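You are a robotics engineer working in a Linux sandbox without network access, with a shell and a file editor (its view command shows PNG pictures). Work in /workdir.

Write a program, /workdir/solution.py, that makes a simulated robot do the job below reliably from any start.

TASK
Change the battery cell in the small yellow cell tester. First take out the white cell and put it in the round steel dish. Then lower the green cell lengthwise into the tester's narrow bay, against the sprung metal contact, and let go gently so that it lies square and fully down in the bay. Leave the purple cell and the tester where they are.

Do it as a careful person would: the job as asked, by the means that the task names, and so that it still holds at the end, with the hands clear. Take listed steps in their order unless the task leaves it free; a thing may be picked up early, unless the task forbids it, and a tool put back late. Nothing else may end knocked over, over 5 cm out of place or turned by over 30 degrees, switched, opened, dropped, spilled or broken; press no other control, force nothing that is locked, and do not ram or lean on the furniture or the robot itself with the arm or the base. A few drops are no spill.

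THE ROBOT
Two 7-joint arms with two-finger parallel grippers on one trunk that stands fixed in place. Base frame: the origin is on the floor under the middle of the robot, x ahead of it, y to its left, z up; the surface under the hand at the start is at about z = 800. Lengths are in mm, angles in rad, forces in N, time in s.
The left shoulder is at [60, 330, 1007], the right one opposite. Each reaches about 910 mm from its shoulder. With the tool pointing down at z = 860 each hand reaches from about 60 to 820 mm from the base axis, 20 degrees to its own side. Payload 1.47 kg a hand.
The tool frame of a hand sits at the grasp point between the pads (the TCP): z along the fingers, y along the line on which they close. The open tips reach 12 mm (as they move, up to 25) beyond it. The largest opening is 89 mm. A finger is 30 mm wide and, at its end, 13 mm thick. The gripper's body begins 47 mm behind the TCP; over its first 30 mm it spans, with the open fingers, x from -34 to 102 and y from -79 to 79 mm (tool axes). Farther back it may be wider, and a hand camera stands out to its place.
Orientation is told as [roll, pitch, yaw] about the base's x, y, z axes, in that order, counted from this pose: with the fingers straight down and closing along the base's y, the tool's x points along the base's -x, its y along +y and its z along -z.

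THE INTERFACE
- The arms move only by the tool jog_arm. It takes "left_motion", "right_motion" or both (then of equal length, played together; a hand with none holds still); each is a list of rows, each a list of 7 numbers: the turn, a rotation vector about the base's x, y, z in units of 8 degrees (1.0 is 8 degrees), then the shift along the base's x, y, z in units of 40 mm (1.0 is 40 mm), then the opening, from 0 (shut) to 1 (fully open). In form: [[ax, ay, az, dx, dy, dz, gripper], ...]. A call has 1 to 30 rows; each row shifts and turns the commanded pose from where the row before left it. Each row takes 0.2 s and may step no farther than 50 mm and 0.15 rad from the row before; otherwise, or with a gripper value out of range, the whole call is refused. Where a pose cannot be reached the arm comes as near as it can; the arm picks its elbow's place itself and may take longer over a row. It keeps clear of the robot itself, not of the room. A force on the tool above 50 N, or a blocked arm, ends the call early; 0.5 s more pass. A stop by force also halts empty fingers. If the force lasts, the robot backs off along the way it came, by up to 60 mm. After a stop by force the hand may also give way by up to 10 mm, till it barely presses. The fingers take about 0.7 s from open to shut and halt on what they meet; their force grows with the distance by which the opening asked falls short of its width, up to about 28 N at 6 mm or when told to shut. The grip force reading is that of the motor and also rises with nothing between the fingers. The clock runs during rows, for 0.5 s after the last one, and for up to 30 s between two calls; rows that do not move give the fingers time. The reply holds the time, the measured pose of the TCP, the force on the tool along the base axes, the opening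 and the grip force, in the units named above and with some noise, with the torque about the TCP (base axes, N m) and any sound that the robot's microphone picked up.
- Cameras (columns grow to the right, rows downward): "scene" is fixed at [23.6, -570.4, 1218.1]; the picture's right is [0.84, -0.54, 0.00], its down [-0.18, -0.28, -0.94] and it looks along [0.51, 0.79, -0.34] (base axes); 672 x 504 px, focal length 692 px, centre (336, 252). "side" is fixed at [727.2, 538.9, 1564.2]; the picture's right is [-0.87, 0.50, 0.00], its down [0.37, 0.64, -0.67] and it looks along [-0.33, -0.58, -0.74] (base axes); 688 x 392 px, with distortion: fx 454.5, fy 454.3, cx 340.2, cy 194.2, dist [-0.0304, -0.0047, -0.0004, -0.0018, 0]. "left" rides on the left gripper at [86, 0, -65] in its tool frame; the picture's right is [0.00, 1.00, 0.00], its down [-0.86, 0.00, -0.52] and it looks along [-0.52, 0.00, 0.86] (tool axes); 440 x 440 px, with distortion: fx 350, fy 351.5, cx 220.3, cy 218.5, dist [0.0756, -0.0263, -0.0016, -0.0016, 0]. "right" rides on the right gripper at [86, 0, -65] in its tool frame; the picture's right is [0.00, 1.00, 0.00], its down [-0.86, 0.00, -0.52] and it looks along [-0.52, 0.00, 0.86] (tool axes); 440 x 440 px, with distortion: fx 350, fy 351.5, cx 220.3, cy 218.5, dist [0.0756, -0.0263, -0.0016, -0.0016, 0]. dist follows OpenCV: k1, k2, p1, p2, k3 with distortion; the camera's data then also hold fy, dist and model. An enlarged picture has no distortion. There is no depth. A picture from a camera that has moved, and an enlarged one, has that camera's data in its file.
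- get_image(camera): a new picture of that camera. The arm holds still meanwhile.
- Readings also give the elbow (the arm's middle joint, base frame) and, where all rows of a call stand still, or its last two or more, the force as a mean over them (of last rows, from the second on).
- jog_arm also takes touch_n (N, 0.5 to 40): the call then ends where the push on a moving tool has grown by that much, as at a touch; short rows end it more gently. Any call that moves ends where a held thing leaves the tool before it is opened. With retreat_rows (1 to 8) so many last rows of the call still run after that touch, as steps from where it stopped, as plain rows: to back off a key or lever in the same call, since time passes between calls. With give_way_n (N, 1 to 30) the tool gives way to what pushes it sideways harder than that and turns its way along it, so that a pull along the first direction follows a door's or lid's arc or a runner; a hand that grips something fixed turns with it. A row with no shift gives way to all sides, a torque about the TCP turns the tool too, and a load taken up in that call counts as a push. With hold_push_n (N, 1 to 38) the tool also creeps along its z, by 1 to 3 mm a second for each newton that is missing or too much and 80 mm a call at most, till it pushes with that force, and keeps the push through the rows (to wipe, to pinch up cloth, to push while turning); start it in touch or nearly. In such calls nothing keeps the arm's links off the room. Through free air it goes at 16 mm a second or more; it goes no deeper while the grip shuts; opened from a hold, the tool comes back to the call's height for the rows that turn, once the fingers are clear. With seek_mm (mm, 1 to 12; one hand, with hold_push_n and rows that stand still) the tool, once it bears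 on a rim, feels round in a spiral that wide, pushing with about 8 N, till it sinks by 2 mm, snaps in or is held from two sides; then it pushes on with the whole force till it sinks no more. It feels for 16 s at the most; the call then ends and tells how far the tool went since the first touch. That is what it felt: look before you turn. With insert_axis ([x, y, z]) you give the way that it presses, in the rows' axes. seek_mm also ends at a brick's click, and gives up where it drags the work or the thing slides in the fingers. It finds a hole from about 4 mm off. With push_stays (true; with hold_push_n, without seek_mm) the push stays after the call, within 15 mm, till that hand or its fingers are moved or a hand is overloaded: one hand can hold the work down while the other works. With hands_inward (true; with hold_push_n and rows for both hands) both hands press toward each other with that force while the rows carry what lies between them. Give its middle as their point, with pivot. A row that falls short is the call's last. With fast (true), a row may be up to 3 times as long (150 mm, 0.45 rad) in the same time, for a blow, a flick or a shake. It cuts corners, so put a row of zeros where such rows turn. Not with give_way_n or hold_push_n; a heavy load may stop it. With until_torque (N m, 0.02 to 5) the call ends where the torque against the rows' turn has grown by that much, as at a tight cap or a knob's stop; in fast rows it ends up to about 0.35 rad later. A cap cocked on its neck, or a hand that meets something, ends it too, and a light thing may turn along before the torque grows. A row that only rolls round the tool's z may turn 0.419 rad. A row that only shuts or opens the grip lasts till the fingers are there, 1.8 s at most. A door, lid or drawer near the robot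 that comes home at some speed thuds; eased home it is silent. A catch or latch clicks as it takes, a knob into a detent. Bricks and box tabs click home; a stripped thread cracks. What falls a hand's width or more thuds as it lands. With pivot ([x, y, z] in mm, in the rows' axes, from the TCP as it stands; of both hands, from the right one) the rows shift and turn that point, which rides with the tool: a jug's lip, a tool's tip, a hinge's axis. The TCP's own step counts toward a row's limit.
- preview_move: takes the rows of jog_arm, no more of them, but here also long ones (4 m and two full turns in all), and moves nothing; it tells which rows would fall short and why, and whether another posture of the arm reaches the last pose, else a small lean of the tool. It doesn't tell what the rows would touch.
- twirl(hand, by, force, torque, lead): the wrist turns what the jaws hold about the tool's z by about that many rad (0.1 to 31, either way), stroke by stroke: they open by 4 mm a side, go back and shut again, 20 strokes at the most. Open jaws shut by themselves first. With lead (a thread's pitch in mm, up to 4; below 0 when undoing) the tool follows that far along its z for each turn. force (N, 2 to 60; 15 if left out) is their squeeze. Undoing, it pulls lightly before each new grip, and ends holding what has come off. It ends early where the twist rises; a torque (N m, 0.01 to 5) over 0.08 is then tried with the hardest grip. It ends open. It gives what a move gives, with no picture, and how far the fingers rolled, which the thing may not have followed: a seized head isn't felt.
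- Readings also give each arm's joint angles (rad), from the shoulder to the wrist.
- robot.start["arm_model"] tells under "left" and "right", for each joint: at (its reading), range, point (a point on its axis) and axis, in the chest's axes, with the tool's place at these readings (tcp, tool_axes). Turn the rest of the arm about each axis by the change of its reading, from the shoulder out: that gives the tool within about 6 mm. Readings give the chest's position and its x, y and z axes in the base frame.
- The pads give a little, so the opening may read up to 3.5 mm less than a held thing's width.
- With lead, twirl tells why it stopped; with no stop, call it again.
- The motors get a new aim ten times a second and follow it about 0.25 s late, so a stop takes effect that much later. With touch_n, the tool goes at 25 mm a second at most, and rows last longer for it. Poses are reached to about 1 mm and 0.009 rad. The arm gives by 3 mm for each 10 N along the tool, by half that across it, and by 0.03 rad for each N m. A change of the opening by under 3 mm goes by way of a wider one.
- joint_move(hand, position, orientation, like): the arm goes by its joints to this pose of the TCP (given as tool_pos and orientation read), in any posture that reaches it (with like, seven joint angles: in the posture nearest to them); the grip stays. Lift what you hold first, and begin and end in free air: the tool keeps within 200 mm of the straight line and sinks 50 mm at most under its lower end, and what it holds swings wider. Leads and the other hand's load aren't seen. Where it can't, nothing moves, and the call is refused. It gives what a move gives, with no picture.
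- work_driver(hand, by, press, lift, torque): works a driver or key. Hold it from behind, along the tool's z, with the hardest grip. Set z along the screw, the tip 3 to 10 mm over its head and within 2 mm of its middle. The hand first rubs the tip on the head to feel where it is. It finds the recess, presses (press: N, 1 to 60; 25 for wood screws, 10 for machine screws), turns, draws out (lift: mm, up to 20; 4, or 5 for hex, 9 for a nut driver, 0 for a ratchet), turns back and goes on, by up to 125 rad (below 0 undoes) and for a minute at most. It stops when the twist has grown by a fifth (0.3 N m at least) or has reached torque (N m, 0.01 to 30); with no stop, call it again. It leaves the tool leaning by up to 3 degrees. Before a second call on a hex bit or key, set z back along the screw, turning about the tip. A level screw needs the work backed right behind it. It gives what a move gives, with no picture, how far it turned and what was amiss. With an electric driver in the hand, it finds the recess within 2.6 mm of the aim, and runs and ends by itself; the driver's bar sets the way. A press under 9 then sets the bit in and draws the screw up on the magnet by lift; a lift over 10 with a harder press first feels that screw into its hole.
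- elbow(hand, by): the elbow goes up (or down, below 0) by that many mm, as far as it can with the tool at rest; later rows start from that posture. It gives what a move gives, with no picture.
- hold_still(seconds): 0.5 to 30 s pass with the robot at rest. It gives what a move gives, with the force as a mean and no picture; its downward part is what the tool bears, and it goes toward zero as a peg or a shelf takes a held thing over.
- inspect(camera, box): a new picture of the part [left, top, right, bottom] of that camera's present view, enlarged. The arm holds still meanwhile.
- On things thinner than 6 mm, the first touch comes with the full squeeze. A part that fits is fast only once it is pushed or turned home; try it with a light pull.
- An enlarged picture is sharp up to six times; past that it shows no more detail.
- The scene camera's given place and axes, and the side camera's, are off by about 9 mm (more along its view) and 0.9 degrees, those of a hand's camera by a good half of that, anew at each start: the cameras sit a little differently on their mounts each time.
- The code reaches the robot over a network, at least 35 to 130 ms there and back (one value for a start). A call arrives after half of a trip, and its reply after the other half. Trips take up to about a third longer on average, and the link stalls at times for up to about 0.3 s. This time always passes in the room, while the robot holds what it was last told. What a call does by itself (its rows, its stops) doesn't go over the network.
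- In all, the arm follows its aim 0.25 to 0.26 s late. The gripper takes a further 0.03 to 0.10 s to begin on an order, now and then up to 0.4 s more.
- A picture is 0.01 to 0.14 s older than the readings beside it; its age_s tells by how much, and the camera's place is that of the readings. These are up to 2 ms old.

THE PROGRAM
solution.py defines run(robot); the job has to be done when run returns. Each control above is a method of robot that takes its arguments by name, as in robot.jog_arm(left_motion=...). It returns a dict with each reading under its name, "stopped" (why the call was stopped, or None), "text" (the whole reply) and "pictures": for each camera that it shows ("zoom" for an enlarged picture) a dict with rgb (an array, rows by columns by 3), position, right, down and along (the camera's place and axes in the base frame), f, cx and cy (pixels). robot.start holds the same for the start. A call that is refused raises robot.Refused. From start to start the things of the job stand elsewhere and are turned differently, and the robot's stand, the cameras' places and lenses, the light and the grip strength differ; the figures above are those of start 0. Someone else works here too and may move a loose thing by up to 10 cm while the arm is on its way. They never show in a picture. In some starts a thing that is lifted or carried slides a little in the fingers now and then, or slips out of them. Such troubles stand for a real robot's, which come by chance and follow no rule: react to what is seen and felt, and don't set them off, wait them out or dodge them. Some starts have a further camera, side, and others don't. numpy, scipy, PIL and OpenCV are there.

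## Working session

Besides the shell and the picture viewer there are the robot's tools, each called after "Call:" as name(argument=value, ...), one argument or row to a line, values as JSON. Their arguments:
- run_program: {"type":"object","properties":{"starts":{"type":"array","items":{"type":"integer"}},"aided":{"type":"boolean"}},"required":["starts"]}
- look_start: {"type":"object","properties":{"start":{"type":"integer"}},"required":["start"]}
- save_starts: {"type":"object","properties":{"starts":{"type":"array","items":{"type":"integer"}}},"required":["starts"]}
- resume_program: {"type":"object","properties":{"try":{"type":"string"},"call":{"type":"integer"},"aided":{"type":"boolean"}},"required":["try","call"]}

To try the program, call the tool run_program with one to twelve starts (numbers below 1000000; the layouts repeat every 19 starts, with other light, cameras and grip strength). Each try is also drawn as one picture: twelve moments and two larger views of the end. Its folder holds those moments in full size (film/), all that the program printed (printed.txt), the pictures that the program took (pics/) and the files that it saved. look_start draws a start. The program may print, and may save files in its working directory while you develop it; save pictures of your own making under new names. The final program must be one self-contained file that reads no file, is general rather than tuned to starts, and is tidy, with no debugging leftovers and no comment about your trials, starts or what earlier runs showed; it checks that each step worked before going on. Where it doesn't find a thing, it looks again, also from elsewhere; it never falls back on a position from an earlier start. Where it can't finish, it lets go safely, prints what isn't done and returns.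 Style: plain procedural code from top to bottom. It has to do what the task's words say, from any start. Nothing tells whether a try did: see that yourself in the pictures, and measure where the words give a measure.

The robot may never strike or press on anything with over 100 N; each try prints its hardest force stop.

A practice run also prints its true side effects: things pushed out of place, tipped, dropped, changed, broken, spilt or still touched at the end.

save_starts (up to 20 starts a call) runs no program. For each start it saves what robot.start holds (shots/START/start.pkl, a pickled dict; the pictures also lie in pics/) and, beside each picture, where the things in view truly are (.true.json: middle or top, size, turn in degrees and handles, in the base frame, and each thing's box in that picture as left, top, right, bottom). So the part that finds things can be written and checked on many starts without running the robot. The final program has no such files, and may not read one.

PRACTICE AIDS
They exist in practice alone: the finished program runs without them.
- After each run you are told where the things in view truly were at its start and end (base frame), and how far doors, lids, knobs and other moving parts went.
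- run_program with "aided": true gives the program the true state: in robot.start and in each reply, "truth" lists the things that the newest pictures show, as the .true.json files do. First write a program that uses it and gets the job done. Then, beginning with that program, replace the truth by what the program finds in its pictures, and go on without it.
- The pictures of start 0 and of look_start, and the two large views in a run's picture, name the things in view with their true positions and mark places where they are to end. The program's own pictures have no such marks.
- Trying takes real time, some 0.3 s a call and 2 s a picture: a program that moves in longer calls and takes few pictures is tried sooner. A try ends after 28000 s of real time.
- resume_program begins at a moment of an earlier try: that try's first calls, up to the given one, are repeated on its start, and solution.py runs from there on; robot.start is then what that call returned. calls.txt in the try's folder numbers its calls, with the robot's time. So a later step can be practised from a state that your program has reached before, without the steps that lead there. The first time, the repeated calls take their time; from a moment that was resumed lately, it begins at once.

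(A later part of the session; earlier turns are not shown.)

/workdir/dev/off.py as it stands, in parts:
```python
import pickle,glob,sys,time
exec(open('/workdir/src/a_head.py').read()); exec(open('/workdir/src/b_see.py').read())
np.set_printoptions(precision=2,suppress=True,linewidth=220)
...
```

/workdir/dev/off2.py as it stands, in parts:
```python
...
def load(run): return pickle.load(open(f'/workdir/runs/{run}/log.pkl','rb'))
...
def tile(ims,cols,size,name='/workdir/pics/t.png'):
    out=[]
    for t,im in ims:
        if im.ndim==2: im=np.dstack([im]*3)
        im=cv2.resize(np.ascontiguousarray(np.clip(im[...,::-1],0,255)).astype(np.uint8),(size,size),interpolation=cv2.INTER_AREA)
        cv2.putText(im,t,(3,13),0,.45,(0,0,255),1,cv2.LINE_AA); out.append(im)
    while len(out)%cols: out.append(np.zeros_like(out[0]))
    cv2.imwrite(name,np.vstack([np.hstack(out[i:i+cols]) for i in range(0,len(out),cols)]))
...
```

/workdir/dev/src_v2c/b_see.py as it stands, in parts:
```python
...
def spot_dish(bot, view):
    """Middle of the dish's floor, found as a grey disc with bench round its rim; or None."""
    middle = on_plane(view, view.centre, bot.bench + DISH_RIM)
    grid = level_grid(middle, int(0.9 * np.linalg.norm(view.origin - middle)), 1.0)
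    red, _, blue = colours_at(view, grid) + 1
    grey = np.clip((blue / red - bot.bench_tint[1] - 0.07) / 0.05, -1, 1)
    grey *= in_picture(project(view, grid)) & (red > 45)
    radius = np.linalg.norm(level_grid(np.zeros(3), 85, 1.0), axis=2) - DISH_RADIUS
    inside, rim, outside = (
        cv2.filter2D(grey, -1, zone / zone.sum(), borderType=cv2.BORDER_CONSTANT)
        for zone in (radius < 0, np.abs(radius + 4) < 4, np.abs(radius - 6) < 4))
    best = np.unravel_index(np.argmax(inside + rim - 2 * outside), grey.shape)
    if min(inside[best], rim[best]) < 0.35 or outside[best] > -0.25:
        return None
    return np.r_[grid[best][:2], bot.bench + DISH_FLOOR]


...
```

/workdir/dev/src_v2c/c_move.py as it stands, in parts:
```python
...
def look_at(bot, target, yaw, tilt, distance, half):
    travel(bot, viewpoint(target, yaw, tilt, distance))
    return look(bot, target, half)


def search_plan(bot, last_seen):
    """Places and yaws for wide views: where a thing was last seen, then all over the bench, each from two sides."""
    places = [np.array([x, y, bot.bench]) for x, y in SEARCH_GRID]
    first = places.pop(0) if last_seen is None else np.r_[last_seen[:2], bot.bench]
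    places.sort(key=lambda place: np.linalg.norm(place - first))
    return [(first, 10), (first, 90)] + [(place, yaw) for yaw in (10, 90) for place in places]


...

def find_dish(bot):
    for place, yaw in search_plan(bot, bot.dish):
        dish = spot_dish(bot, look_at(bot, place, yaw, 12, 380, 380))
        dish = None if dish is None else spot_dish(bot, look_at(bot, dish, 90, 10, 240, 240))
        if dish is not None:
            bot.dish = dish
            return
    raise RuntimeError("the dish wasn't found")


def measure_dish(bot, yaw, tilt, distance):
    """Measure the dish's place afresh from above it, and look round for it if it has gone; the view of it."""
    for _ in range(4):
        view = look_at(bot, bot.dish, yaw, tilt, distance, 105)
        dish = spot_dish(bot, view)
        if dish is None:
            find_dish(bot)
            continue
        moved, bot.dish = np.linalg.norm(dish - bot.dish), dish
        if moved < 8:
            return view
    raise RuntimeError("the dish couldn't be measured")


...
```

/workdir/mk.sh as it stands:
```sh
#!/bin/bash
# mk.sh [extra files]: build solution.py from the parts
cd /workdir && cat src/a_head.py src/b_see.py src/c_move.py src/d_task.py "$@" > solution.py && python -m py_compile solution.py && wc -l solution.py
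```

```bash
cd /workdir && python - <<'E'
p='/workdir/src/b_see.py'
s=open(p).read()
s=s.replace("bot.bench_tint[1] - 0.07) / 0.05, -1, 1)","bot.bench_tint[1] - 0.055) / 0.04, -1, 1)")
old="""    if min(inside[best], rim[best]) < 0.35 or outside[best] > -0.25:
        return None
"""
new="""    if min(inside[best], rim[best]) < max(0.1, outside[best] + 0.72) or outside[best] > -0.2:
        return None
"""
assert old in s
open(p,'w').write(s.replace(old,new))
p='/workdir/src/c_move.py'
s=open(p).read()
old="""        view = look_at(bot, bot.dish, yaw, tilt, distance, 105)
        dish = spot_dish(bot, view)
        if dish is None:
            find_dish(bot)
            continue
        moved, bot.dish = np.linalg.norm(dish - bot.dish), dish
        if moved < 8:
            return view
"""
new="""        before = bot.dish
        view = look_at(bot, before, yaw, tilt, distance, 105)
        dish = spot_dish(bot, view)
        bot.dish = find_dish(bot) if dish is None else dish
        if np.linalg.norm(bot.dish - before) < 8:
            return view
"""
assert old in s
s=s.replace(old,new)
old="""def find_dish(bot):
    for place, yaw in search_plan(bot, bot.dish):
        dish = spot_dish(bot, look_at(bot, place, yaw, 12, 380, 380))
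        dish = None if dish is None else spot_dish(bot, look_at(bot, dish, 90, 10, 240, 240))
        if dish is not None:
            bot.dish = dish
            return
"""
new="""def find_dish(bot):
    \"\"\"Look round for the dish; the middle of its floor, once a second view from nearer by has shown it too.\"\"\"
    for place, yaw in search_plan(bot, bot.dish):
        dish = spot_dish(bot, look_at(bot, place, yaw, 12, 380, 380))
        dish = None if dish is None else spot_dish(bot, look_at(bot, dish, yaw, 10, 240, 240))
        if dish is not None:
            return dish
"""
assert old in s
s=s.replace(old,new)
open(p,'w').write(s)
p='/workdir/src/d_task.py'
s=open(p).read()
s=s.replace("        find_dish(bot)\n        move_white","        bot.dish = find_dish(bot)\n        move_white")
open(p,'w').write(s)
E
grep -n find_dish src/*.py
```

```text
src/c_move.py:251:def find_dish(bot):
src/c_move.py:267:        bot.dish = find_dish(bot) if dish is None else dish
src/d_task.py:228:        bot.dish = find_dish(bot)
```

```bash
cd /workdir && python - <<'E'
p='/workdir/src/c_move.py'
s=open(p).read()
s=s.replace("look_at(bot, dish, yaw, 10, 240, 240)","look_at(bot, dish, 90 if yaw < 90 else 10, 10, 240, 240)")
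s=s.replace("once a second view from nearer by has shown it too.","once a nearer view from another side has shown it too.")
open(p,'w').write(s)
E
cat > dev/t22.py <<'E'
import pickle,glob,json,cv2,numpy as np
np.set_printoptions(precision=2,suppress=True,linewidth=200)
rows=[];ims={}
def wood(im):
    r,g,b=np.moveaxis(im.astype(float)+1,2,0)
    m=(b/r<0.82)&(b/r>0.4)&(g/r>0.7)&(g/r<1.0)&(r>50)
    return m
for s in list(range(1000,1120))+list(range(19)):
    st=pickle.load(open(f'/workdir/shots/{s}/start.pkl','rb'))
    L=st['pictures']['left']['rgb']; S=st['pictures']['scene']['rgb']; ims[s]=L
    m=wood(L); c=np.median(L[m],axis=0) if m.sum()>500 else np.full(3,np.nan)
    g=L.astype(np.float32).mean(2)
    res=g-cv2.GaussianBlur(g,(0,0),1.0); noise=np.median(np.abs(res[m])) if m.sum()>500 else np.nan
    gr=lambda x:np.hypot(cv2.Sobel(x,-1,1,0),cv2.Sobel(x,-1,0,1))
    a,b=gr(g),gr(cv2.GaussianBlur(g,(0,0),2)); k=b>np.percentile(b,99)
    sharp=np.percentile(a[k],80)/np.percentile(b[k],80)
    t=json.load(open(f'/workdir/shots/{s}/pics/000_scene.true.json'))
    t=t if isinstance(t,list) else t.get('things',t)
    d=[x for x in t if x['name']=='steel parts dish']; dd=np.nan
    cs=np.median(S[wood(S)],axis=0)
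    if d:
        l,tp,r,bt=map(int,d[0]['box']); w,h=r-l,bt-tp
        p=S[max(0,tp+h//4):tp+h//2,max(0,l+w//3):l+2*w//3].reshape(-1,3).astype(float)
        if len(p)>20: dd=np.median(p[:,2]/(p[:,0]+1))/(cs[2]/cs[0])
    rows.append([s,c[0],c[1]/c[0],c[2]/c[0],noise,sharp,dd,cs[0],st['pictures']['left']['f'],m.mean(),(L[m][:,0]>250).mean()])
R=np.array(rows); pickle.dump(R,open('/tmp/light.pkl','wb'))
for j,n in enumerate('bright g/r b/r noise sharp dish/bench scenebright f woodshare clipped'.split(),1):
    A=R[~np.isnan(R[:,j])]; A=A[np.argsort(A[:,j])]
    print(n,'med %.2f'%np.median(A[:,j]),'low',[(int(a[0]),round(float(a[j]),2)) for a in A[:5]],'high',[(int(a[0]),round(float(a[j]),2)) for a in A[::-1][:5]])
E
python dev/t22.py
```

```text
bright med 165.00 low [(1026, 130.0), (1061, 130.0), (1090, 130.0), (16, 131.0), (1071, 133.0)] high [(1115, 237.0), (1073, 230.0), (1034, 219.0), (5, 214.0), (1081, 211.0)]
g/r med 0.86 low [(1114, 0.74), (1069, 0.77), (14, 0.8), (6, 0.81), (1044, 0.81)] high [(1032, 0.95), (1039, 0.92), (1117, 0.92), (1116, 0.92), (1015, 0.92)]
b/r med 0.66 low [(1114, 0.54), (1069, 0.56), (14, 0.6), (1013, 0.6), (1107, 0.6)] high [(1039, 0.76), (1116, 0.76), (1032, 0.76), (1029, 0.75), (1117, 0.75)]
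noise med 0.84 low [(1017, 0.65), (1109, 0.65), (12, 0.66), (11, 0.66), (1006, 0.67)] high [(1115, 1.28), (1020, 1.23), (1028, 1.23), (4, 1.2), (18, 1.17)]
sharp med 2.20 low [(1096, 1.72), (1046, 1.73), (1040, 1.77), (1055, 1.79), (1006, 1.8)] high [(1009, 2.7), (1018, 2.69), (1110, 2.64), (1116, 2.63), (1027, 2.63)]
dish/bench med 1.21 low [(1043, 0.85), (1087, 0.88), (1079, 0.88), (1048, 0.92), (1086, 0.94)] high [(1117, 2.13), (1052, 1.42), (1035, 1.39), (1005, 1.36), (1088, 1.36)]
scenebright med 158.00 low [(1117, 73.0), (1067, 122.0), (1065, 125.0), (1042, 126.0), (16, 126.0)] high [(11, 221.0), (15, 214.0), (1094, 203.0), (1062, 199.0), (1029, 196.0)]
f med 350.00 low [(1000, 350.0), (1001, 350.0), (1002, 350.0), (1003, 350.0), (1004, 350.0)] high [(18, 350.0), (17, 350.0), (16, 350.0), (15, 350.0), (14, 350.0)]
woodshare med 0.73 low [(1116, 0.54), (1104, 0.63), (9, 0.63), (1027, 0.63), (1081, 0.64)] high [(1051, 0.81), (1049, 0.8), (1077, 0.79), (1080, 0.79), (1013, 0.79)]
clipped med 0.00 low [(1000, 0.0), (1001, 0.0), (1002, 0.0), (1004, 0.0), (1006, 0.0)] high [(1115, 0.31), (1073, 0.21), (1034, 0.1), (5, 0.06), (1081, 0.05)]
```

```bash
cd /workdir && ./mk.sh && python dev/mock.py && cat > /tmp/m.py <<'E'
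exec(open('/workdir/dev/off2.py').read())
ims=[]
for s in (1115,1073,1114,1069,1117,1032,1116,1026,1096,1046,1067,1043):
    st=pickle.load(open(f'/workdir/shots/{s}/start.pkl','rb'))
    ims+=[(str(s),st['pictures']['left']['rgb']),(str(s),st['pictures']['scene']['rgb'])]
tile(ims,8,200)
E
python /tmp/m.py
```

```text
995 solution.py
Not done: put the white cell in the dish; seat the green cell in the tester's bay (the tester wasn't found).
```

View /workdir/pics/t.png

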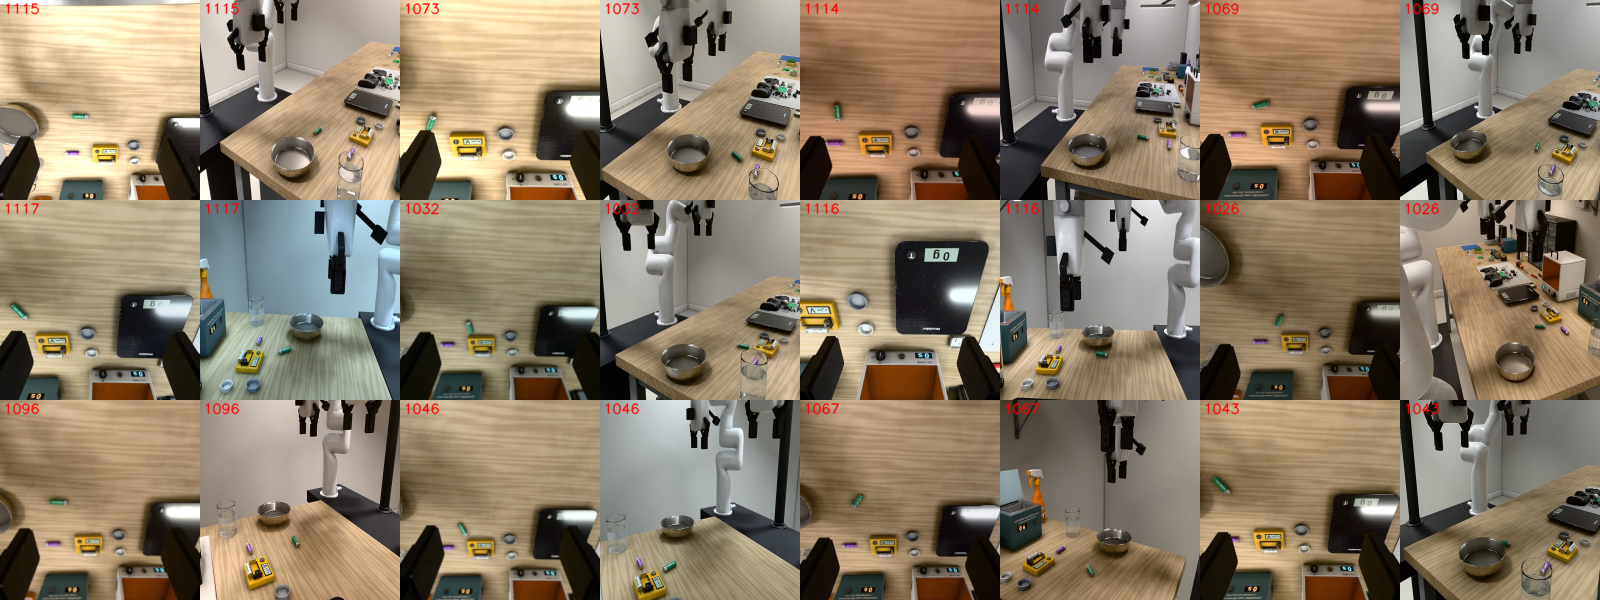

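```bash
cd /workdir && cat dev/wrap.py && ./mk.sh dev/wrap.py
```

```text
# ======== development wrapper (never in the final file)
import pickle, sys, traceback
np.set_printoptions(precision=1, suppress=True, linewidth=200)
LOG, TR, DBG = [], {}, SimpleNamespace(t=0, pic=None, bot=None, stop=None)
NAMES = dict(green='green battery cell', white='white battery cell')
class Spy:
    def __init__(s, r): s.r = r; s.start = r.start; s.Refused = r.Refused
    def __getattr__(s, n):
        def call(**k):
            q = getattr(s.r, n)(**k)
            for t in q.get('truth', []) or []: TR[t['name']] = t
            DBG.t = q.get('time_s', DBG.t)
            if n == 'inspect': DBG.pic = q
            if n == 'jog_arm':
                DBG.stop = q['stopped']; DBG.force = q['left_ft_force']
            return q
        return call
def say(*a): print(f'{DBG.t:.0f}', *a)
def tc(kind):
    t = TR.get(NAMES[kind.name]); return np.array(t['centre']) if t else np.full(3, np.nan)
def wrap(name, after):
    f = globals()[name]
    def g(*a, **k):
        r = f(*a, **k); after(r, *a, **k); return r
    globals()[name] = g
def stack(): return [f.name for f in traceback.extract_stack() if f.name in globals() and f.name not in ('g', 'stack', 'wrap', 'run', 'look_at', 'look')]
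def a_look(v, bot, target, half):
    DBG.bot = bot
    LOG.append(dict(tag=[n for n in stack() if n != 'a_look'][-1], t=DBG.t, pic={k: DBG.pic['pictures']['zoom'][k] for k in ('rgb', 'f', 'cx', 'cy')}, pose=(v.place, v.axes), target=target, width=bot.width,
                    truth={t['name']: t for t in DBG.pic.get('truth', []) or []}, bot={k: np.copy(getattr(bot, k)) for k in ('mount', 'white', 'bench', 'tester', 'dish', 'bench_tint') if hasattr(bot, k)}))
wrap('look', a_look)
def a_follow(r, bot, poses, *a, **k):
    if not r:
        s = [n for n in stack() if n not in ('a_follow',)]
        if s[-2:] in (['set_down', 'lower'], ['move_green_to_bay', 'lower_into_bay']) and 'as much as was asked' in (DBG.stop or '') and 3.5 < (bot.measured - poses[-1])[2] < 9: return
        if s[-1] == 'press_home': return say('press z', (bot.measured - poses[-1])[2].round(1) - 4, DBG.force)
        say('stop', '/'.join(s[-3:]), 'short', (bot.measured - poses[-1])[:3], 'w', bot.width, 'SLIP' if 'left the tool' in (DBG.stop or '') else ('' if DBG.stop else 'UNREACHED'))
wrap('follow', a_follow)
wrap('calibrate', lambda r, bot: say('cal', bot.tester.round(1).tolist(), len(LOG)))
wrap('examine', lambda r, bot, kind, m, a: (r and r.level and r.match > .7 and not np.abs(r.middle - tc(kind)).max() > 1.5) or say('exam', len(LOG), kind.name, m, None if r is None else (f'match {r.match:.2f} level {r.level} err', str(r.middle - tc(kind)), f'slope {np.degrees(r.axis[2]):.1f}')))
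wrap('choose_grasp', lambda r, bot, cell: r[0] == GRASPS[0] and abs(r[1][3:5]).max() < .1 or say('grasp', *r))
wrap('grasp_cell', lambda r, bot, kind: (r and r.square) or say('grip', None if r is None else (str(r.middle), r.square), bot.width))
wrap('place_in_hand', lambda r, bot, grip: say('inhand', r, 'true', (tc(GREEN) - bot.measured[:3]) @ tool_axes(bot.measured[3:]), 'ref', grip.ends - grip.middle[0] - [LABEL_START, LABEL_END]))
wrap('ends_in_bay', lambda r, bot: say('seat', None if r is None else (r - SEAT + [[0, CELL_HALF, 0], [0, -CELL_HALF, 0]]).round(1).tolist(), to_tester(bot.tester, tc(GREEN)) - SEAT, bot.tester))
wrap('press_home', lambda r, bot: say('pressed'))
wrap('set_aside', lambda r, bot: say('aside', bot.measured[:2].round()))
wrap('dish_holds_cell', lambda r, v, d: r or say('dish empty'))
_run = run
def run(robot):
    try: _run(Spy(robot))
    except Exception: traceback.print_exc(file=sys.stdout)
    say('end', len(LOG))
    pickle.dump(LOG, open('log.pkl', 'wb'))
def rise(bot, c): glide(bot, [no_lower(bot.pose, bot.bench + c)], 10)
wrap('choose_grasp', lambda r, bot, cell: (hand_room(bot, r[1]) > 12 and finger_room(r[1], r[0][3], r[0][2], obstacles_round(bot, cell, cell.view, 54), resting_height(bot, cell.middle) - 7.05) > 2) or say('   room', round(hand_room(bot, r[1])), round(finger_room(r[1], r[0][3], r[0][2], obstacles_round(bot, cell, cell.view, 54), resting_height(bot, cell.middle) - 7.05), 1)))
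wrap('draw_clear', lambda r, bot, cell: say('drawn', r, bot.measured[:2] - cell.middle[:2]))
1053 solution.py
```

Call:
run_program(
  starts=[1115,1073,1114,1069,1032,1096,139],
  aided=true,
)

```text
start 1115: the program ran to its end; ended at 183 s after 80 calls; force stops 0; side effects: none; picture: runs/039_start1115/film.png
truly, at the start (base frame, mm): white battery cell middle [739.0, 221.0, 823.0], turned -90.0 degrees; dish top [558.0, -56.0, 814.0], turned 114.0 degrees; green battery cell middle [543.0, 142.0, 807.0], turned 87.0 degrees; tester bay top [719.0, 221.0, 816.0], turned -90.0 degrees; steel parts dish middle [558.0, -56.0, 821.0], turned 114.0 degrees; lab beaker middle [760.0, -45.0, 847.0], turned -90.0 degrees; purple battery cell middle [709.0, 100.0, 807.0], turned -90.0 degrees
truly, at the end (base frame, mm): white battery cell middle [739.0, 221.0, 823.0], turned -90.0 degrees; dish top [558.0, -56.0, 814.0], turned 114.0 degrees; green battery cell middle [543.0, 142.0, 807.0], turned 87.0 degrees; tester bay top [719.0, 221.0, 816.0], turned -90.0 degrees; steel parts dish middle [558.0, -56.0, 821.0], turned 114.0 degrees; purple battery cell middle [709.0, 100.0, 807.0], turned -90.0 degrees; cell tester key middle [688.0, 192.0, 818.0], slid to -0.0 (shut 0.0, open 2.0); lab beaker middle [760.0, -45.0, 847.0], turned -90.0 degrees; cell tester middle [710.0, 220.0, 814.0], turned -90.0 degrees; sprung contact middle [719.0, 245.0, 824.0], slid to -0.0 (shut 0.0, open 5.0); grey resin ball cup middle [670.0, 320.0, 806.0], turned -90.0 degrees; ultrasonic bath start key middle [868.0, 90.0, 867.0], slid to -0.0 (shut 0.0, open 2.0)
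truly, parts that move: cell tester key slides from 0 (shut) to 2 (open) mm: -0 at the start, -0 to -0 on the way, -0 at the end; sprung contact slides from 0 (shut) to 5 (open) mm: -0 at the start, -0 to -0 on the way, -0 at the end; ultrasonic bath start key slides from 0 (shut) to 2 (open) mm: -0 at the start, -0 to -0 on the way, -0 at the end; curing time dial turns from 0 (shut) to 180 (open) degrees: 0 at the start, 0 to 0 on the way, 0 at the end; kitchen scale tare button slides from 0 (shut) to 2 (open) mm: -0 at the start, -0 to -0 on the way, -0 at the end; curing box start key slides from 0 (shut) to 2 (open) mm: -0 at the start, -0 to -0 on the way, -0 at the end
149 cal [719.3, 194.2, 816.1, 0.2] 20
Not done: put the white cell in the dish; seat the green cell in the tester's bay (the cell lies where the hand can't get at it).
183 end 26

start 1073: the program ran to its end; ended at 243 s after 114 calls; force stops 0; side effects: none; picture: runs/039_start1073/film.png
truly, at the start (base frame, mm): white battery cell middle [689.0, 121.0, 823.0], turned -90.0 degrees; dish top [439.0, -63.0, 814.0], turned -162.0 degrees; green battery cell middle [581.0, 37.0, 807.0], turned 152.0 degrees; tester bay top [669.0, 121.0, 816.0], turned -90.0 degrees; steel parts dish middle [439.0, -63.0, 821.0], turned -162.0 degrees; kitchen scale tare button middle [514.0, 335.0, 819.0], slid to -0.0 (shut 0.0, open 2.0); grey resin ball cup middle [620.0, 220.0, 806.0], turned -90.0 degrees; lab beaker middle [710.0, -145.0, 847.0], turned -90.0 degrees; purple battery cell middle [659.0, 0.0, 807.0], turned -90.0 degrees; cell tester key middle [638.0, 92.0, 818.0], slid to -0.0 (shut 0.0, open 2.0); sprung contact middle [669.0, 145.0, 824.0], slid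 to -0.0 (shut 0.0, open 5.0); kitchen scale middle [600.0, 390.0, 809.0], turned -90.0 degrees; cell tester middle [660.0, 120.0, 814.0], turned -90.0 degrees; white resin ball cup middle [700.0, 230.0, 806.0], turned -90.0 degrees; ultrasonic bath start key middle [818.0, -10.0, 867.0], slid to -0.0 (shut 0.0, open 2.0); curing time dial middle [772.0, 265.0, 826.0], turned to 0.0 degrees (shut 0.0, open 180.0)
truly, at the end (base frame, mm): white battery cell middle [441.0, -64.0, 821.0], turned -90.0 degrees; dish top [439.0, -63.0, 814.0], turned -162.0 degrees; green battery cell middle [669.0, 120.0, 823.0], turned -90.0 degrees; tester bay top [669.0, 121.0, 816.0], turned -90.0 degrees; steel parts dish middle [439.0, -63.0, 821.0], turned -162.0 degrees; cell tester key middle [638.0, 92.0, 818.0], slid to -0.0 (shut 0.0, open 2.0); purple battery cell middle [659.0, 0.0, 807.0], turned -90.0 degrees; cell tester middle [660.0, 120.0, 814.0], turned -90.0 degrees; sprung contact middle [669.0, 147.0, 824.0], slid to 2.4 (shut 0.0, open 5.0); grey resin ball cup middle [620.0, 220.0, 806.0], turned -90.0 degrees; lab beaker middle [710.0, -145.0, 847.0], turned -90.0 degrees; kitchen scale tare button middle [514.0, 335.0, 819.0], slid to -0.0 (shut 0.0, open 2.0); white resin ball cup middle [700.0, 230.0, 806.0], turned -90.0 degrees; ultrasonic bath start key middle [818.0, -10.0, 867.0], slid to -0.0 (shut 0.0, open 2.0); curing time dial middle [772.0, 265.0, 826.0], turned to 0.0 degrees (shut 0.0, open 180.0)
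truly, parts that move: kitchen scale tare button slides from 0 (shut) to 2 (open) mm: -0 at the start, -0 to -0 on the way, -0 at the end; cell tester key slides from 0 (shut) to 2 (open) mm: -0 at the start, -0 to -0 on the way, -0 at the end; sprung contact slides from 0 (shut) to 5 (open) mm: -0 at the start, -0 to 2.5 on the way, 2.4 at the end; ultrasonic bath start key slides from 0 (shut) to 2 (open) mm: -0 at the start, -0 to -0 on the way, -0 at the end; curing time dial turns from 0 (shut) to 180 (open) degrees: 0 at the start, 0 to 0 on the way, 0 at the end; curing box start key slides from 0 (shut) to 2 (open) mm: -0 at the start, -0 to -0 on the way, -0 at the end; curing box lid turns from 0 (shut) to 100 (open) degrees: -0 at the start, -0 to -0 on the way, -0 at the end; ultrasonic bath lid turns from 0 (shut) to 105 (open) degrees: 105 at the start, 105 to 105 on the way, 105 at the end
72 cal [669.1, 94.2, 816.1, -0.1] 10
160 exam 21 green [581.6  36.4 807.1] None
212 inhand [ 0.3  0.  22.9] true [ 0.6  0.1 22.9] ref [-0.  -0.1]
238 seat [[0.1, 0.5, -0.3], [0.0, 0.5, -0.1]] [ 0.1  0.8 -0.1] [668.8  94.  816.1  -0.2]
Done: the white cell is in the dish and the green cell is seated in the bay.
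243 end 31

start 1114: the program ran to its end; ended at 220 s after 107 calls; force stops 0; side effects: none; picture: runs/039_start1114/film.png
truly, at the start (base frame, mm): white battery cell middle [689.0, 171.0, 823.0], turned -90.0 degrees; dish top [353.0, -103.0, 814.0], turned 70.0 degrees; green battery cell middle [552.0, 81.0, 807.0], turned -8.0 degrees; tester bay top [669.0, 171.0, 816.0], turned -90.0 degrees; steel parts dish middle [353.0, -103.0, 821.0], turned 70.0 degrees; kitchen scale tare button middle [514.0, 385.0, 819.0], slid to -0.0 (shut 0.0, open 2.0); grey resin ball cup middle [620.0, 270.0, 806.0], turned -90.0 degrees; cell tester key middle [638.0, 142.0, 818.0], slid to -0.0 (shut 0.0, open 2.0); sprung contact middle [669.0, 195.0, 824.0], slid to -0.0 (shut 0.0, open 5.0); cell tester middle [660.0, 170.0, 814.0], turned -90.0 degrees; kitchen scale middle [600.0, 440.0, 809.0], turned -90.0 degrees; white resin ball cup middle [700.0, 280.0, 806.0], turned -90.0 degrees; purple battery cell middle [659.0, 50.0, 807.0], turned -90.0 degrees; lab beaker middle [710.0, -95.0, 847.0], turned -90.0 degrees
truly, at the end (base frame, mm): white battery cell middle [353.0, -103.0, 821.0], turned -90.0 degrees; dish top [353.0, -103.0, 814.0], turned 70.0 degrees; green battery cell middle [669.0, 170.0, 823.0], turned -90.0 degrees; tester bay top [669.0, 171.0, 816.0], turned -90.0 degrees; cell tester key middle [638.0, 142.0, 818.0], slid to -0.0 (shut 0.0, open 2.0); purple battery cell middle [659.0, 50.0, 807.0], turned -90.0 degrees; steel parts dish middle [353.0, -103.0, 821.0], turned 70.0 degrees; cell tester middle [660.0, 170.0, 814.0], turned -90.0 degrees; sprung contact middle [669.0, 197.0, 824.0], slid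 to 2.4 (shut 0.0, open 5.0); lab beaker middle [710.0, -95.0, 847.0], turned -90.0 degrees; grey resin ball cup middle [620.0, 270.0, 806.0], turned -90.0 degrees; ultrasonic bath start key middle [818.0, 40.0, 867.0], slid to -0.0 (shut 0.0, open 2.0); white resin ball cup middle [700.0, 280.0, 806.0], turned -90.0 degrees; kitchen scale tare button middle [514.0, 385.0, 819.0], slid to -0.0 (shut 0.0, open 2.0)
truly, parts that move: kitchen scale tare button slides from 0 (shut) to 2 (open) mm: -0 at the start, -0 to -0 on the way, -0 at the end; cell tester key slides from 0 (shut) to 2 (open) mm: -0 at the start, -0 to -0 on the way, -0 at the end; sprung contact slides from 0 (shut) to 5 (open) mm: -0 at the start, -0 to 2.5 on the way, 2.4 at the end; ultrasonic bath start key slides from 0 (shut) to 2 (open) mm: -0 at the start, -0 to -0 on the way, -0 at the end; curing time dial turns from 0 (shut) to 180 (open) degrees: 0 at the start, 0 to 0 on the way, 0 at the end; curing box start key slides from 0 (shut) to 2 (open) mm: -0 at the start, -0 to -0 on the way, -0 at the end; curing box lid turns from 0 (shut) to 100 (open) degrees: -0 at the start, -0 to -0 on the way, -0 at the end; ultrasonic bath lid turns from 0 (shut) to 105 (open) degrees: 105 at the start, 105 to 105 on the way, 105 at the end
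72 cal [669.2, 144.3, 816.0, -0.1] 10
189 inhand [ 0.8  0.  23. ] true [ 0.9 -0.1 22.5] ref [-0.3 -0.2]
214 seat [[-0.4, 0.3, 0.2], [-0.4, 0.3, 0.1]] [-0.1  0.6 -0. ] [668.9 144.2 816.   -0.4]
Done: the white cell is in the dish and the green cell is seated in the bay.
220 end 31

start 1069: the program ran to its end; ended at 274 s after 131 calls; force stops 0; side effects: none; picture: runs/039_start1069/film.png
truly, at the start (base frame, mm): white battery cell middle [689.0, 171.0, 823.0], turned -90.0 degrees; dish top [338.0, -69.0, 814.0], turned 84.0 degrees; green battery cell middle [552.0, 133.0, 807.0], turned -72.0 degrees; tester bay top [669.0, 171.0, 816.0], turned -90.0 degrees; steel parts dish middle [338.0, -69.0, 821.0], turned 84.0 degrees; kitchen scale tare button middle [514.0, 385.0, 819.0], slid to -0.0 (shut 0.0, open 2.0); grey resin ball cup middle [620.0, 270.0, 806.0], turned -90.0 degrees; cell tester key middle [638.0, 142.0, 818.0], slid to -0.0 (shut 0.0, open 2.0); sprung contact middle [669.0, 195.0, 824.0], slid to -0.0 (shut 0.0, open 5.0); cell tester middle [660.0, 170.0, 814.0], turned -90.0 degrees; kitchen scale middle [600.0, 440.0, 809.0], turned -90.0 degrees; lab beaker middle [710.0, -95.0, 847.0], turned -90.0 degrees; white resin ball cup middle [700.0, 280.0, 806.0], turned -90.0 degrees; purple battery cell middle [659.0, 50.0, 807.0], turned -90.0 degrees
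truly, at the end (base frame, mm): white battery cell middle [340.0, -69.0, 821.0], turned -90.0 degrees; dish top [338.0, -69.0, 814.0], turned 84.0 degrees; green battery cell middle [669.0, 170.0, 823.0], turned -90.0 degrees; tester bay top [669.0, 172.0, 816.0], turned -90.0 degrees; cell tester key middle [638.0, 142.0, 818.0], slid to -0.0 (shut 0.0, open 2.0); purple battery cell middle [659.0, 50.0, 807.0], turned -90.0 degrees; steel parts dish middle [338.0, -69.0, 821.0], turned 84.0 degrees; cell tester middle [660.0, 170.0, 814.0], turned -90.0 degrees; sprung contact middle [669.0, 198.0, 824.0], slid to 2.4 (shut 0.0, open 5.0); lab beaker middle [710.0, -95.0, 847.0], turned -90.0 degrees; grey resin ball cup middle [620.0, 270.0, 806.0], turned -90.0 degrees; ultrasonic bath start key middle [818.0, 40.0, 867.0], slid to -0.0 (shut 0.0, open 2.0); white resin ball cup middle [700.0, 280.0, 806.0], turned -90.0 degrees; kitchen scale tare button middle [514.0, 385.0, 819.0], slid to -0.0 (shut 0.0, open 2.0)
truly, parts that move: kitchen scale tare button slides from 0 (shut) to 2 (open) mm: -0 at the start, -0 to -0 on the way, -0 at the end; cell tester key slides from 0 (shut) to 2 (open) mm: -0 at the start, -0 to -0 on the way, -0 at the end; sprung contact slides from 0 (shut) to 5 (open) mm: -0 at the start, -0 to 2.5 on the way, 2.4 at the end; ultrasonic bath start key slides from 0 (shut) to 2 (open) mm: -0 at the start, -0 to -0 on the way, -0 at the end; curing time dial turns from 0 (shut) to 180 (open) degrees: 0 at the start, 0 to 0 on the way, 0 at the end; curing box start key slides from 0 (shut) to 2 (open) mm: -0 at the start, -0 to -0 on the way, -0 at the end; curing box lid turns from 0 (shut) to 100 (open) degrees: -0 at the start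, -0 to -0 on the way, -0 at the end; ultrasonic bath lid turns from 0 (shut) to 105 (open) degrees: 105 at the start, 105 to 105 on the way, 105 at the end
74 cal [669.2, 144.3, 816.1, -0.1] 10
135 stop move_white_to_dish/carry/glide short [190.8 130.1 -10.3] w 0.1 SLIP
145 dish empty
156 dish empty
197 stop move_white_to_dish/set_down/lower short [-0.2 -1.  10.4] w 12.7 
242 inhand [-0.5  0.  24.6] true [ 0.4  0.  24.1] ref [-0.4 -0.1]
268 seat [[-0.0, 0.3, 0.0], [-0.0, 0.3, 0.2]] [ 0.1  0.1 -0.1] [668.7 144.7 816.1  -0.5]
Done: the white cell is in the dish and the green cell is seated in the bay.
274 end 37

start 1032: the program ran to its end; ended at 204 s after 98 calls; force stops 0; side effects: none; picture: runs/039_start1032/film.png
truly, at the start (base frame, mm): white battery cell middle [739.0, 221.0, 823.0], turned -90.0 degrees; dish top [528.0, -62.0, 814.0], turned -26.0 degrees; green battery cell middle [629.0, 185.0, 807.0], turned -170.0 degrees; tester bay top [719.0, 221.0, 816.0], turned -90.0 degrees; steel parts dish middle [528.0, -62.0, 821.0], turned -26.0 degrees; kitchen scale tare button middle [564.0, 435.0, 819.0], slid to -0.0 (shut 0.0, open 2.0)
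truly, at the end (base frame, mm): white battery cell middle [528.0, -63.0, 821.0], turned -90.0 degrees; dish top [528.0, -62.0, 814.0], turned -26.0 degrees; green battery cell middle [720.0, 220.0, 823.0], turned -90.0 degrees; tester bay top [720.0, 221.0, 816.0], turned -90.0 degrees; steel parts dish middle [528.0, -62.0, 821.0], turned -26.0 degrees; purple battery cell middle [709.0, 100.0, 807.0], turned -90.0 degrees; cell tester key middle [689.0, 192.0, 818.0], slid to -0.0 (shut 0.0, open 2.0); lab beaker middle [760.0, -45.0, 847.0], turned -90.0 degrees; cell tester middle [711.0, 220.0, 814.0], turned -90.0 degrees; sprung contact middle [720.0, 247.0, 824.0], slid to 2.4 (shut 0.0, open 5.0); grey resin ball cup middle [670.0, 320.0, 806.0], turned -90.0 degrees; ultrasonic bath start key middle [868.0, 90.0, 867.0], slid to -0.0 (shut 0.0, open 2.0)
truly, parts that move: kitchen scale tare button slides from 0 (shut) to 2 (open) mm: -0 at the start, -0 to -0 on the way, -0 at the end; cell tester key slides from 0 (shut) to 2 (open) mm: -0 at the start, -0 to -0 on the way, -0 at the end; sprung contact slides from 0 (shut) to 5 (open) mm: -0 at the start, -0 to 2.5 on the way, 2.4 at the end; ultrasonic bath start key slides from 0 (shut) to 2 (open) mm: -0 at the start, -0 to -0 on the way, -0 at the end; curing time dial turns from 0 (shut) to 180 (open) degrees: 0 at the start, 0 to 0 on the way, 0 at the end; curing box start key slides from 0 (shut) to 2 (open) mm: -0 at the start, -0 to -0 on the way, -0 at the end; curing box lid turns from 0 (shut) to 100 (open) degrees: -0 at the start, -0 to -0 on the way, -0 at the end
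74 cal [719.1, 194.1, 816.0, -0.1] 10
172 inhand [ 0.3  0.  22.7] true [ 0.5  0.2 22.8] ref [-0. -0.]
198 seat [[-0.1, 0.5, -0.1], [-0.2, 0.5, -0.0]] [ 0.   0.7 -0. ] [719.9 194.1 816.   -0.2]
Done: the white cell is in the dish and the green cell is seated in the bay.
204 end 28

start 1096: the program ran to its end; ended at 251 s after 118 calls; force stops 0; side effects: none; picture: runs/039_start1096/film.png
truly, at the start (base frame, mm): white battery cell middle [739.0, 221.0, 823.0], turned -90.0 degrees; dish top [558.0, -56.0, 814.0], turned 114.0 degrees; green battery cell middle [543.0, 142.0, 807.0], turned 87.0 degrees; tester bay top [719.0, 221.0, 816.0], turned -90.0 degrees; steel parts dish middle [558.0, -56.0, 821.0], turned 114.0 degrees; kitchen scale tare button middle [564.0, 435.0, 819.0], slid to -0.0 (shut 0.0, open 2.0); grey resin ball cup middle [670.0, 320.0, 806.0], turned -90.0 degrees; cell tester key middle [688.0, 192.0, 818.0], slid to -0.0 (shut 0.0, open 2.0); lab beaker middle [760.0, -45.0, 847.0], turned -90.0 degrees
truly, at the end (base frame, mm): white battery cell middle [559.0, -56.0, 821.0], turned -90.0 degrees; dish top [558.0, -56.0, 814.0], turned 114.0 degrees; green battery cell middle [721.0, 221.0, 823.0], turned -90.0 degrees; tester bay top [720.0, 222.0, 816.0], turned -90.0 degrees; steel parts dish middle [558.0, -56.0, 821.0], turned 114.0 degrees; purple battery cell middle [709.0, 100.0, 807.0], turned -90.0 degrees; cell tester key middle [689.0, 193.0, 818.0], slid to -0.0 (shut 0.0, open 2.0); lab beaker middle [760.0, -45.0, 847.0], turned -90.0 degrees; cell tester middle [711.0, 221.0, 814.0], turned -90.0 degrees; sprung contact middle [720.0, 248.0, 824.0], slid to 2.4 (shut 0.0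, open 5.0); grey resin ball cup middle [670.0, 320.0, 806.0], turned -90.0 degrees; ultrasonic bath start key middle [868.0, 90.0, 867.0], slid to -0.0 (shut 0.0, open 2.0)
truly, parts that move: kitchen scale tare button slides from 0 (shut) to 2 (open) mm: -0 at the start, -0 to -0 on the way, -0 at the end; cell tester key slides from 0 (shut) to 2 (open) mm: -0 at the start, -0 to -0 on the way, -0 at the end; sprung contact slides from 0 (shut) to 5 (open) mm: -0 at the start, -0 to 2.5 on the way, 2.4 at the end; ultrasonic bath start key slides from 0 (shut) to 2 (open) mm: -0 at the start, -0 to -0 on the way, -0 at the end; curing time dial turns from 0 (shut) to 180 (open) degrees: 0 at the start, 0 to 0 on the way, 0 at the end; curing box start key slides from 0 (shut) to 2 (open) mm: -0 at the start, -0 to -0 on the way, -0 at the end; curing box lid turns from 0 (shut) to 100 (open) degrees: -0 at the start, -0 to -0 on the way, -0 at the end
73 cal [719.3, 194.3, 816.0, 0.0] 10
182 inhand [ 0.7  0.  23.7] true [ 0.1 -0.4 23.3] ref [-0.1 -0.3]
207 seat [[0.4, 0.1, 0.8], [0.5, 0.1, -0.0]] [ 0.   0.2 -0. ] [719.9 195.6 816.   -0.2]
231 pressed
246 seat [[0.6, 0.2, 0.5], [0.7, 0.2, -0.2]] [ 0.9  0.5 -0. ] [720.  195.3 816.   -0.2]
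Done: the white cell is in the dish and the green cell is seated in the bay.
251 end 31

start 139: the program ran to its end; ended at 250 s after 122 calls; force stops 0; side effects: none; picture: runs/039_start139/film.png
truly, at the start (base frame, mm): white battery cell middle [739.0, 221.0, 823.0], turned -90.0 degrees; dish top [528.0, -62.0, 814.0], turned -26.0 degrees; green battery cell middle [629.0, 185.0, 807.0], turned -170.0 degrees; tester bay top [719.0, 221.0, 816.0], turned -90.0 degrees; steel parts dish middle [528.0, -62.0, 821.0], turned -26.0 degrees; kitchen scale tare button middle [564.0, 435.0, 819.0], slid to -0.0 (shut 0.0, open 2.0); grey resin ball cup middle [670.0, 320.0, 806.0], turned -90.0 degrees; lab beaker middle [760.0, -45.0, 847.0], turned -90.0 degrees; purple battery cell middle [709.0, 100.0, 807.0], turned -90.0 degrees; cell tester key middle [688.0, 192.0, 818.0], slid to -0.0 (shut 0.0, open 2.0)
truly, at the end (base frame, mm): white battery cell middle [530.0, -64.0, 821.0], turned -90.0 degrees; dish top [528.0, -62.0, 814.0], turned -26.0 degrees; green battery cell middle [719.0, 219.0, 823.0], turned -90.0 degrees; tester bay top [719.0, 221.0, 816.0], turned -90.0 degrees; steel parts dish middle [528.0, -62.0, 821.0], turned -26.0 degrees; purple battery cell middle [709.0, 100.0, 807.0], turned -90.0 degrees; cell tester key middle [688.0, 192.0, 818.0], slid to -0.0 (shut 0.0, open 2.0); lab beaker middle [760.0, -45.0, 847.0], turned -90.0 degrees; cell tester middle [710.0, 220.0, 814.0], turned -90.0 degrees; sprung contact middle [719.0, 247.0, 824.0], slid to 2.4 (shut 0.0, open 5.0); grey resin ball cup middle [670.0, 320.0, 806.0], turned -90.0 degrees; ultrasonic bath start key middle [868.0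, 90.0, 867.0], slid to -0.0 (shut 0.0, open 2.0)
truly, parts that move: kitchen scale tare button slides from 0 (shut) to 2 (open) mm: -0 at the start, -0 to -0 on the way, -0 at the end; cell tester key slides from 0 (shut) to 2 (open) mm: -0 at the start, -0 to -0 on the way, -0 at the end; sprung contact slides from 0 (shut) to 5 (open) mm: -0 at the start, -0 to 2.5 on the way, 2.4 at the end; ultrasonic bath start key slides from 0 (shut) to 2 (open) mm: -0 at the start, -0 to -0 on the way, -0 at the end; curing time dial turns from 0 (shut) to 180 (open) degrees: 0 at the start, 0 to 0 on the way, 0 at the end; curing box start key slides from 0 (shut) to 2 (open) mm: -0 at the start, -0 to -0 on the way, -0 at the end; ultrasonic bath lid turns from 0 (shut) to 105 (open) degrees: 105 at the start, 105 to 105 on the way, 105 at the end
73 cal [719.3, 194.3, 815.7, -0.1] 10
165 grip None 30.0
218 inhand [-0.7  0.  23.2] true [ 0.   0.2 22.7] ref [0.4 0.2]
244 seat [[-0.1, 0.5, -0.2], [-0.1, 0.5, -0.4]] [-0.5  0.   0.2] [719.4 193.8 815.7  -0.3]
Done: the white cell is in the dish and the green cell is seated in the bay.
250 end 32
```

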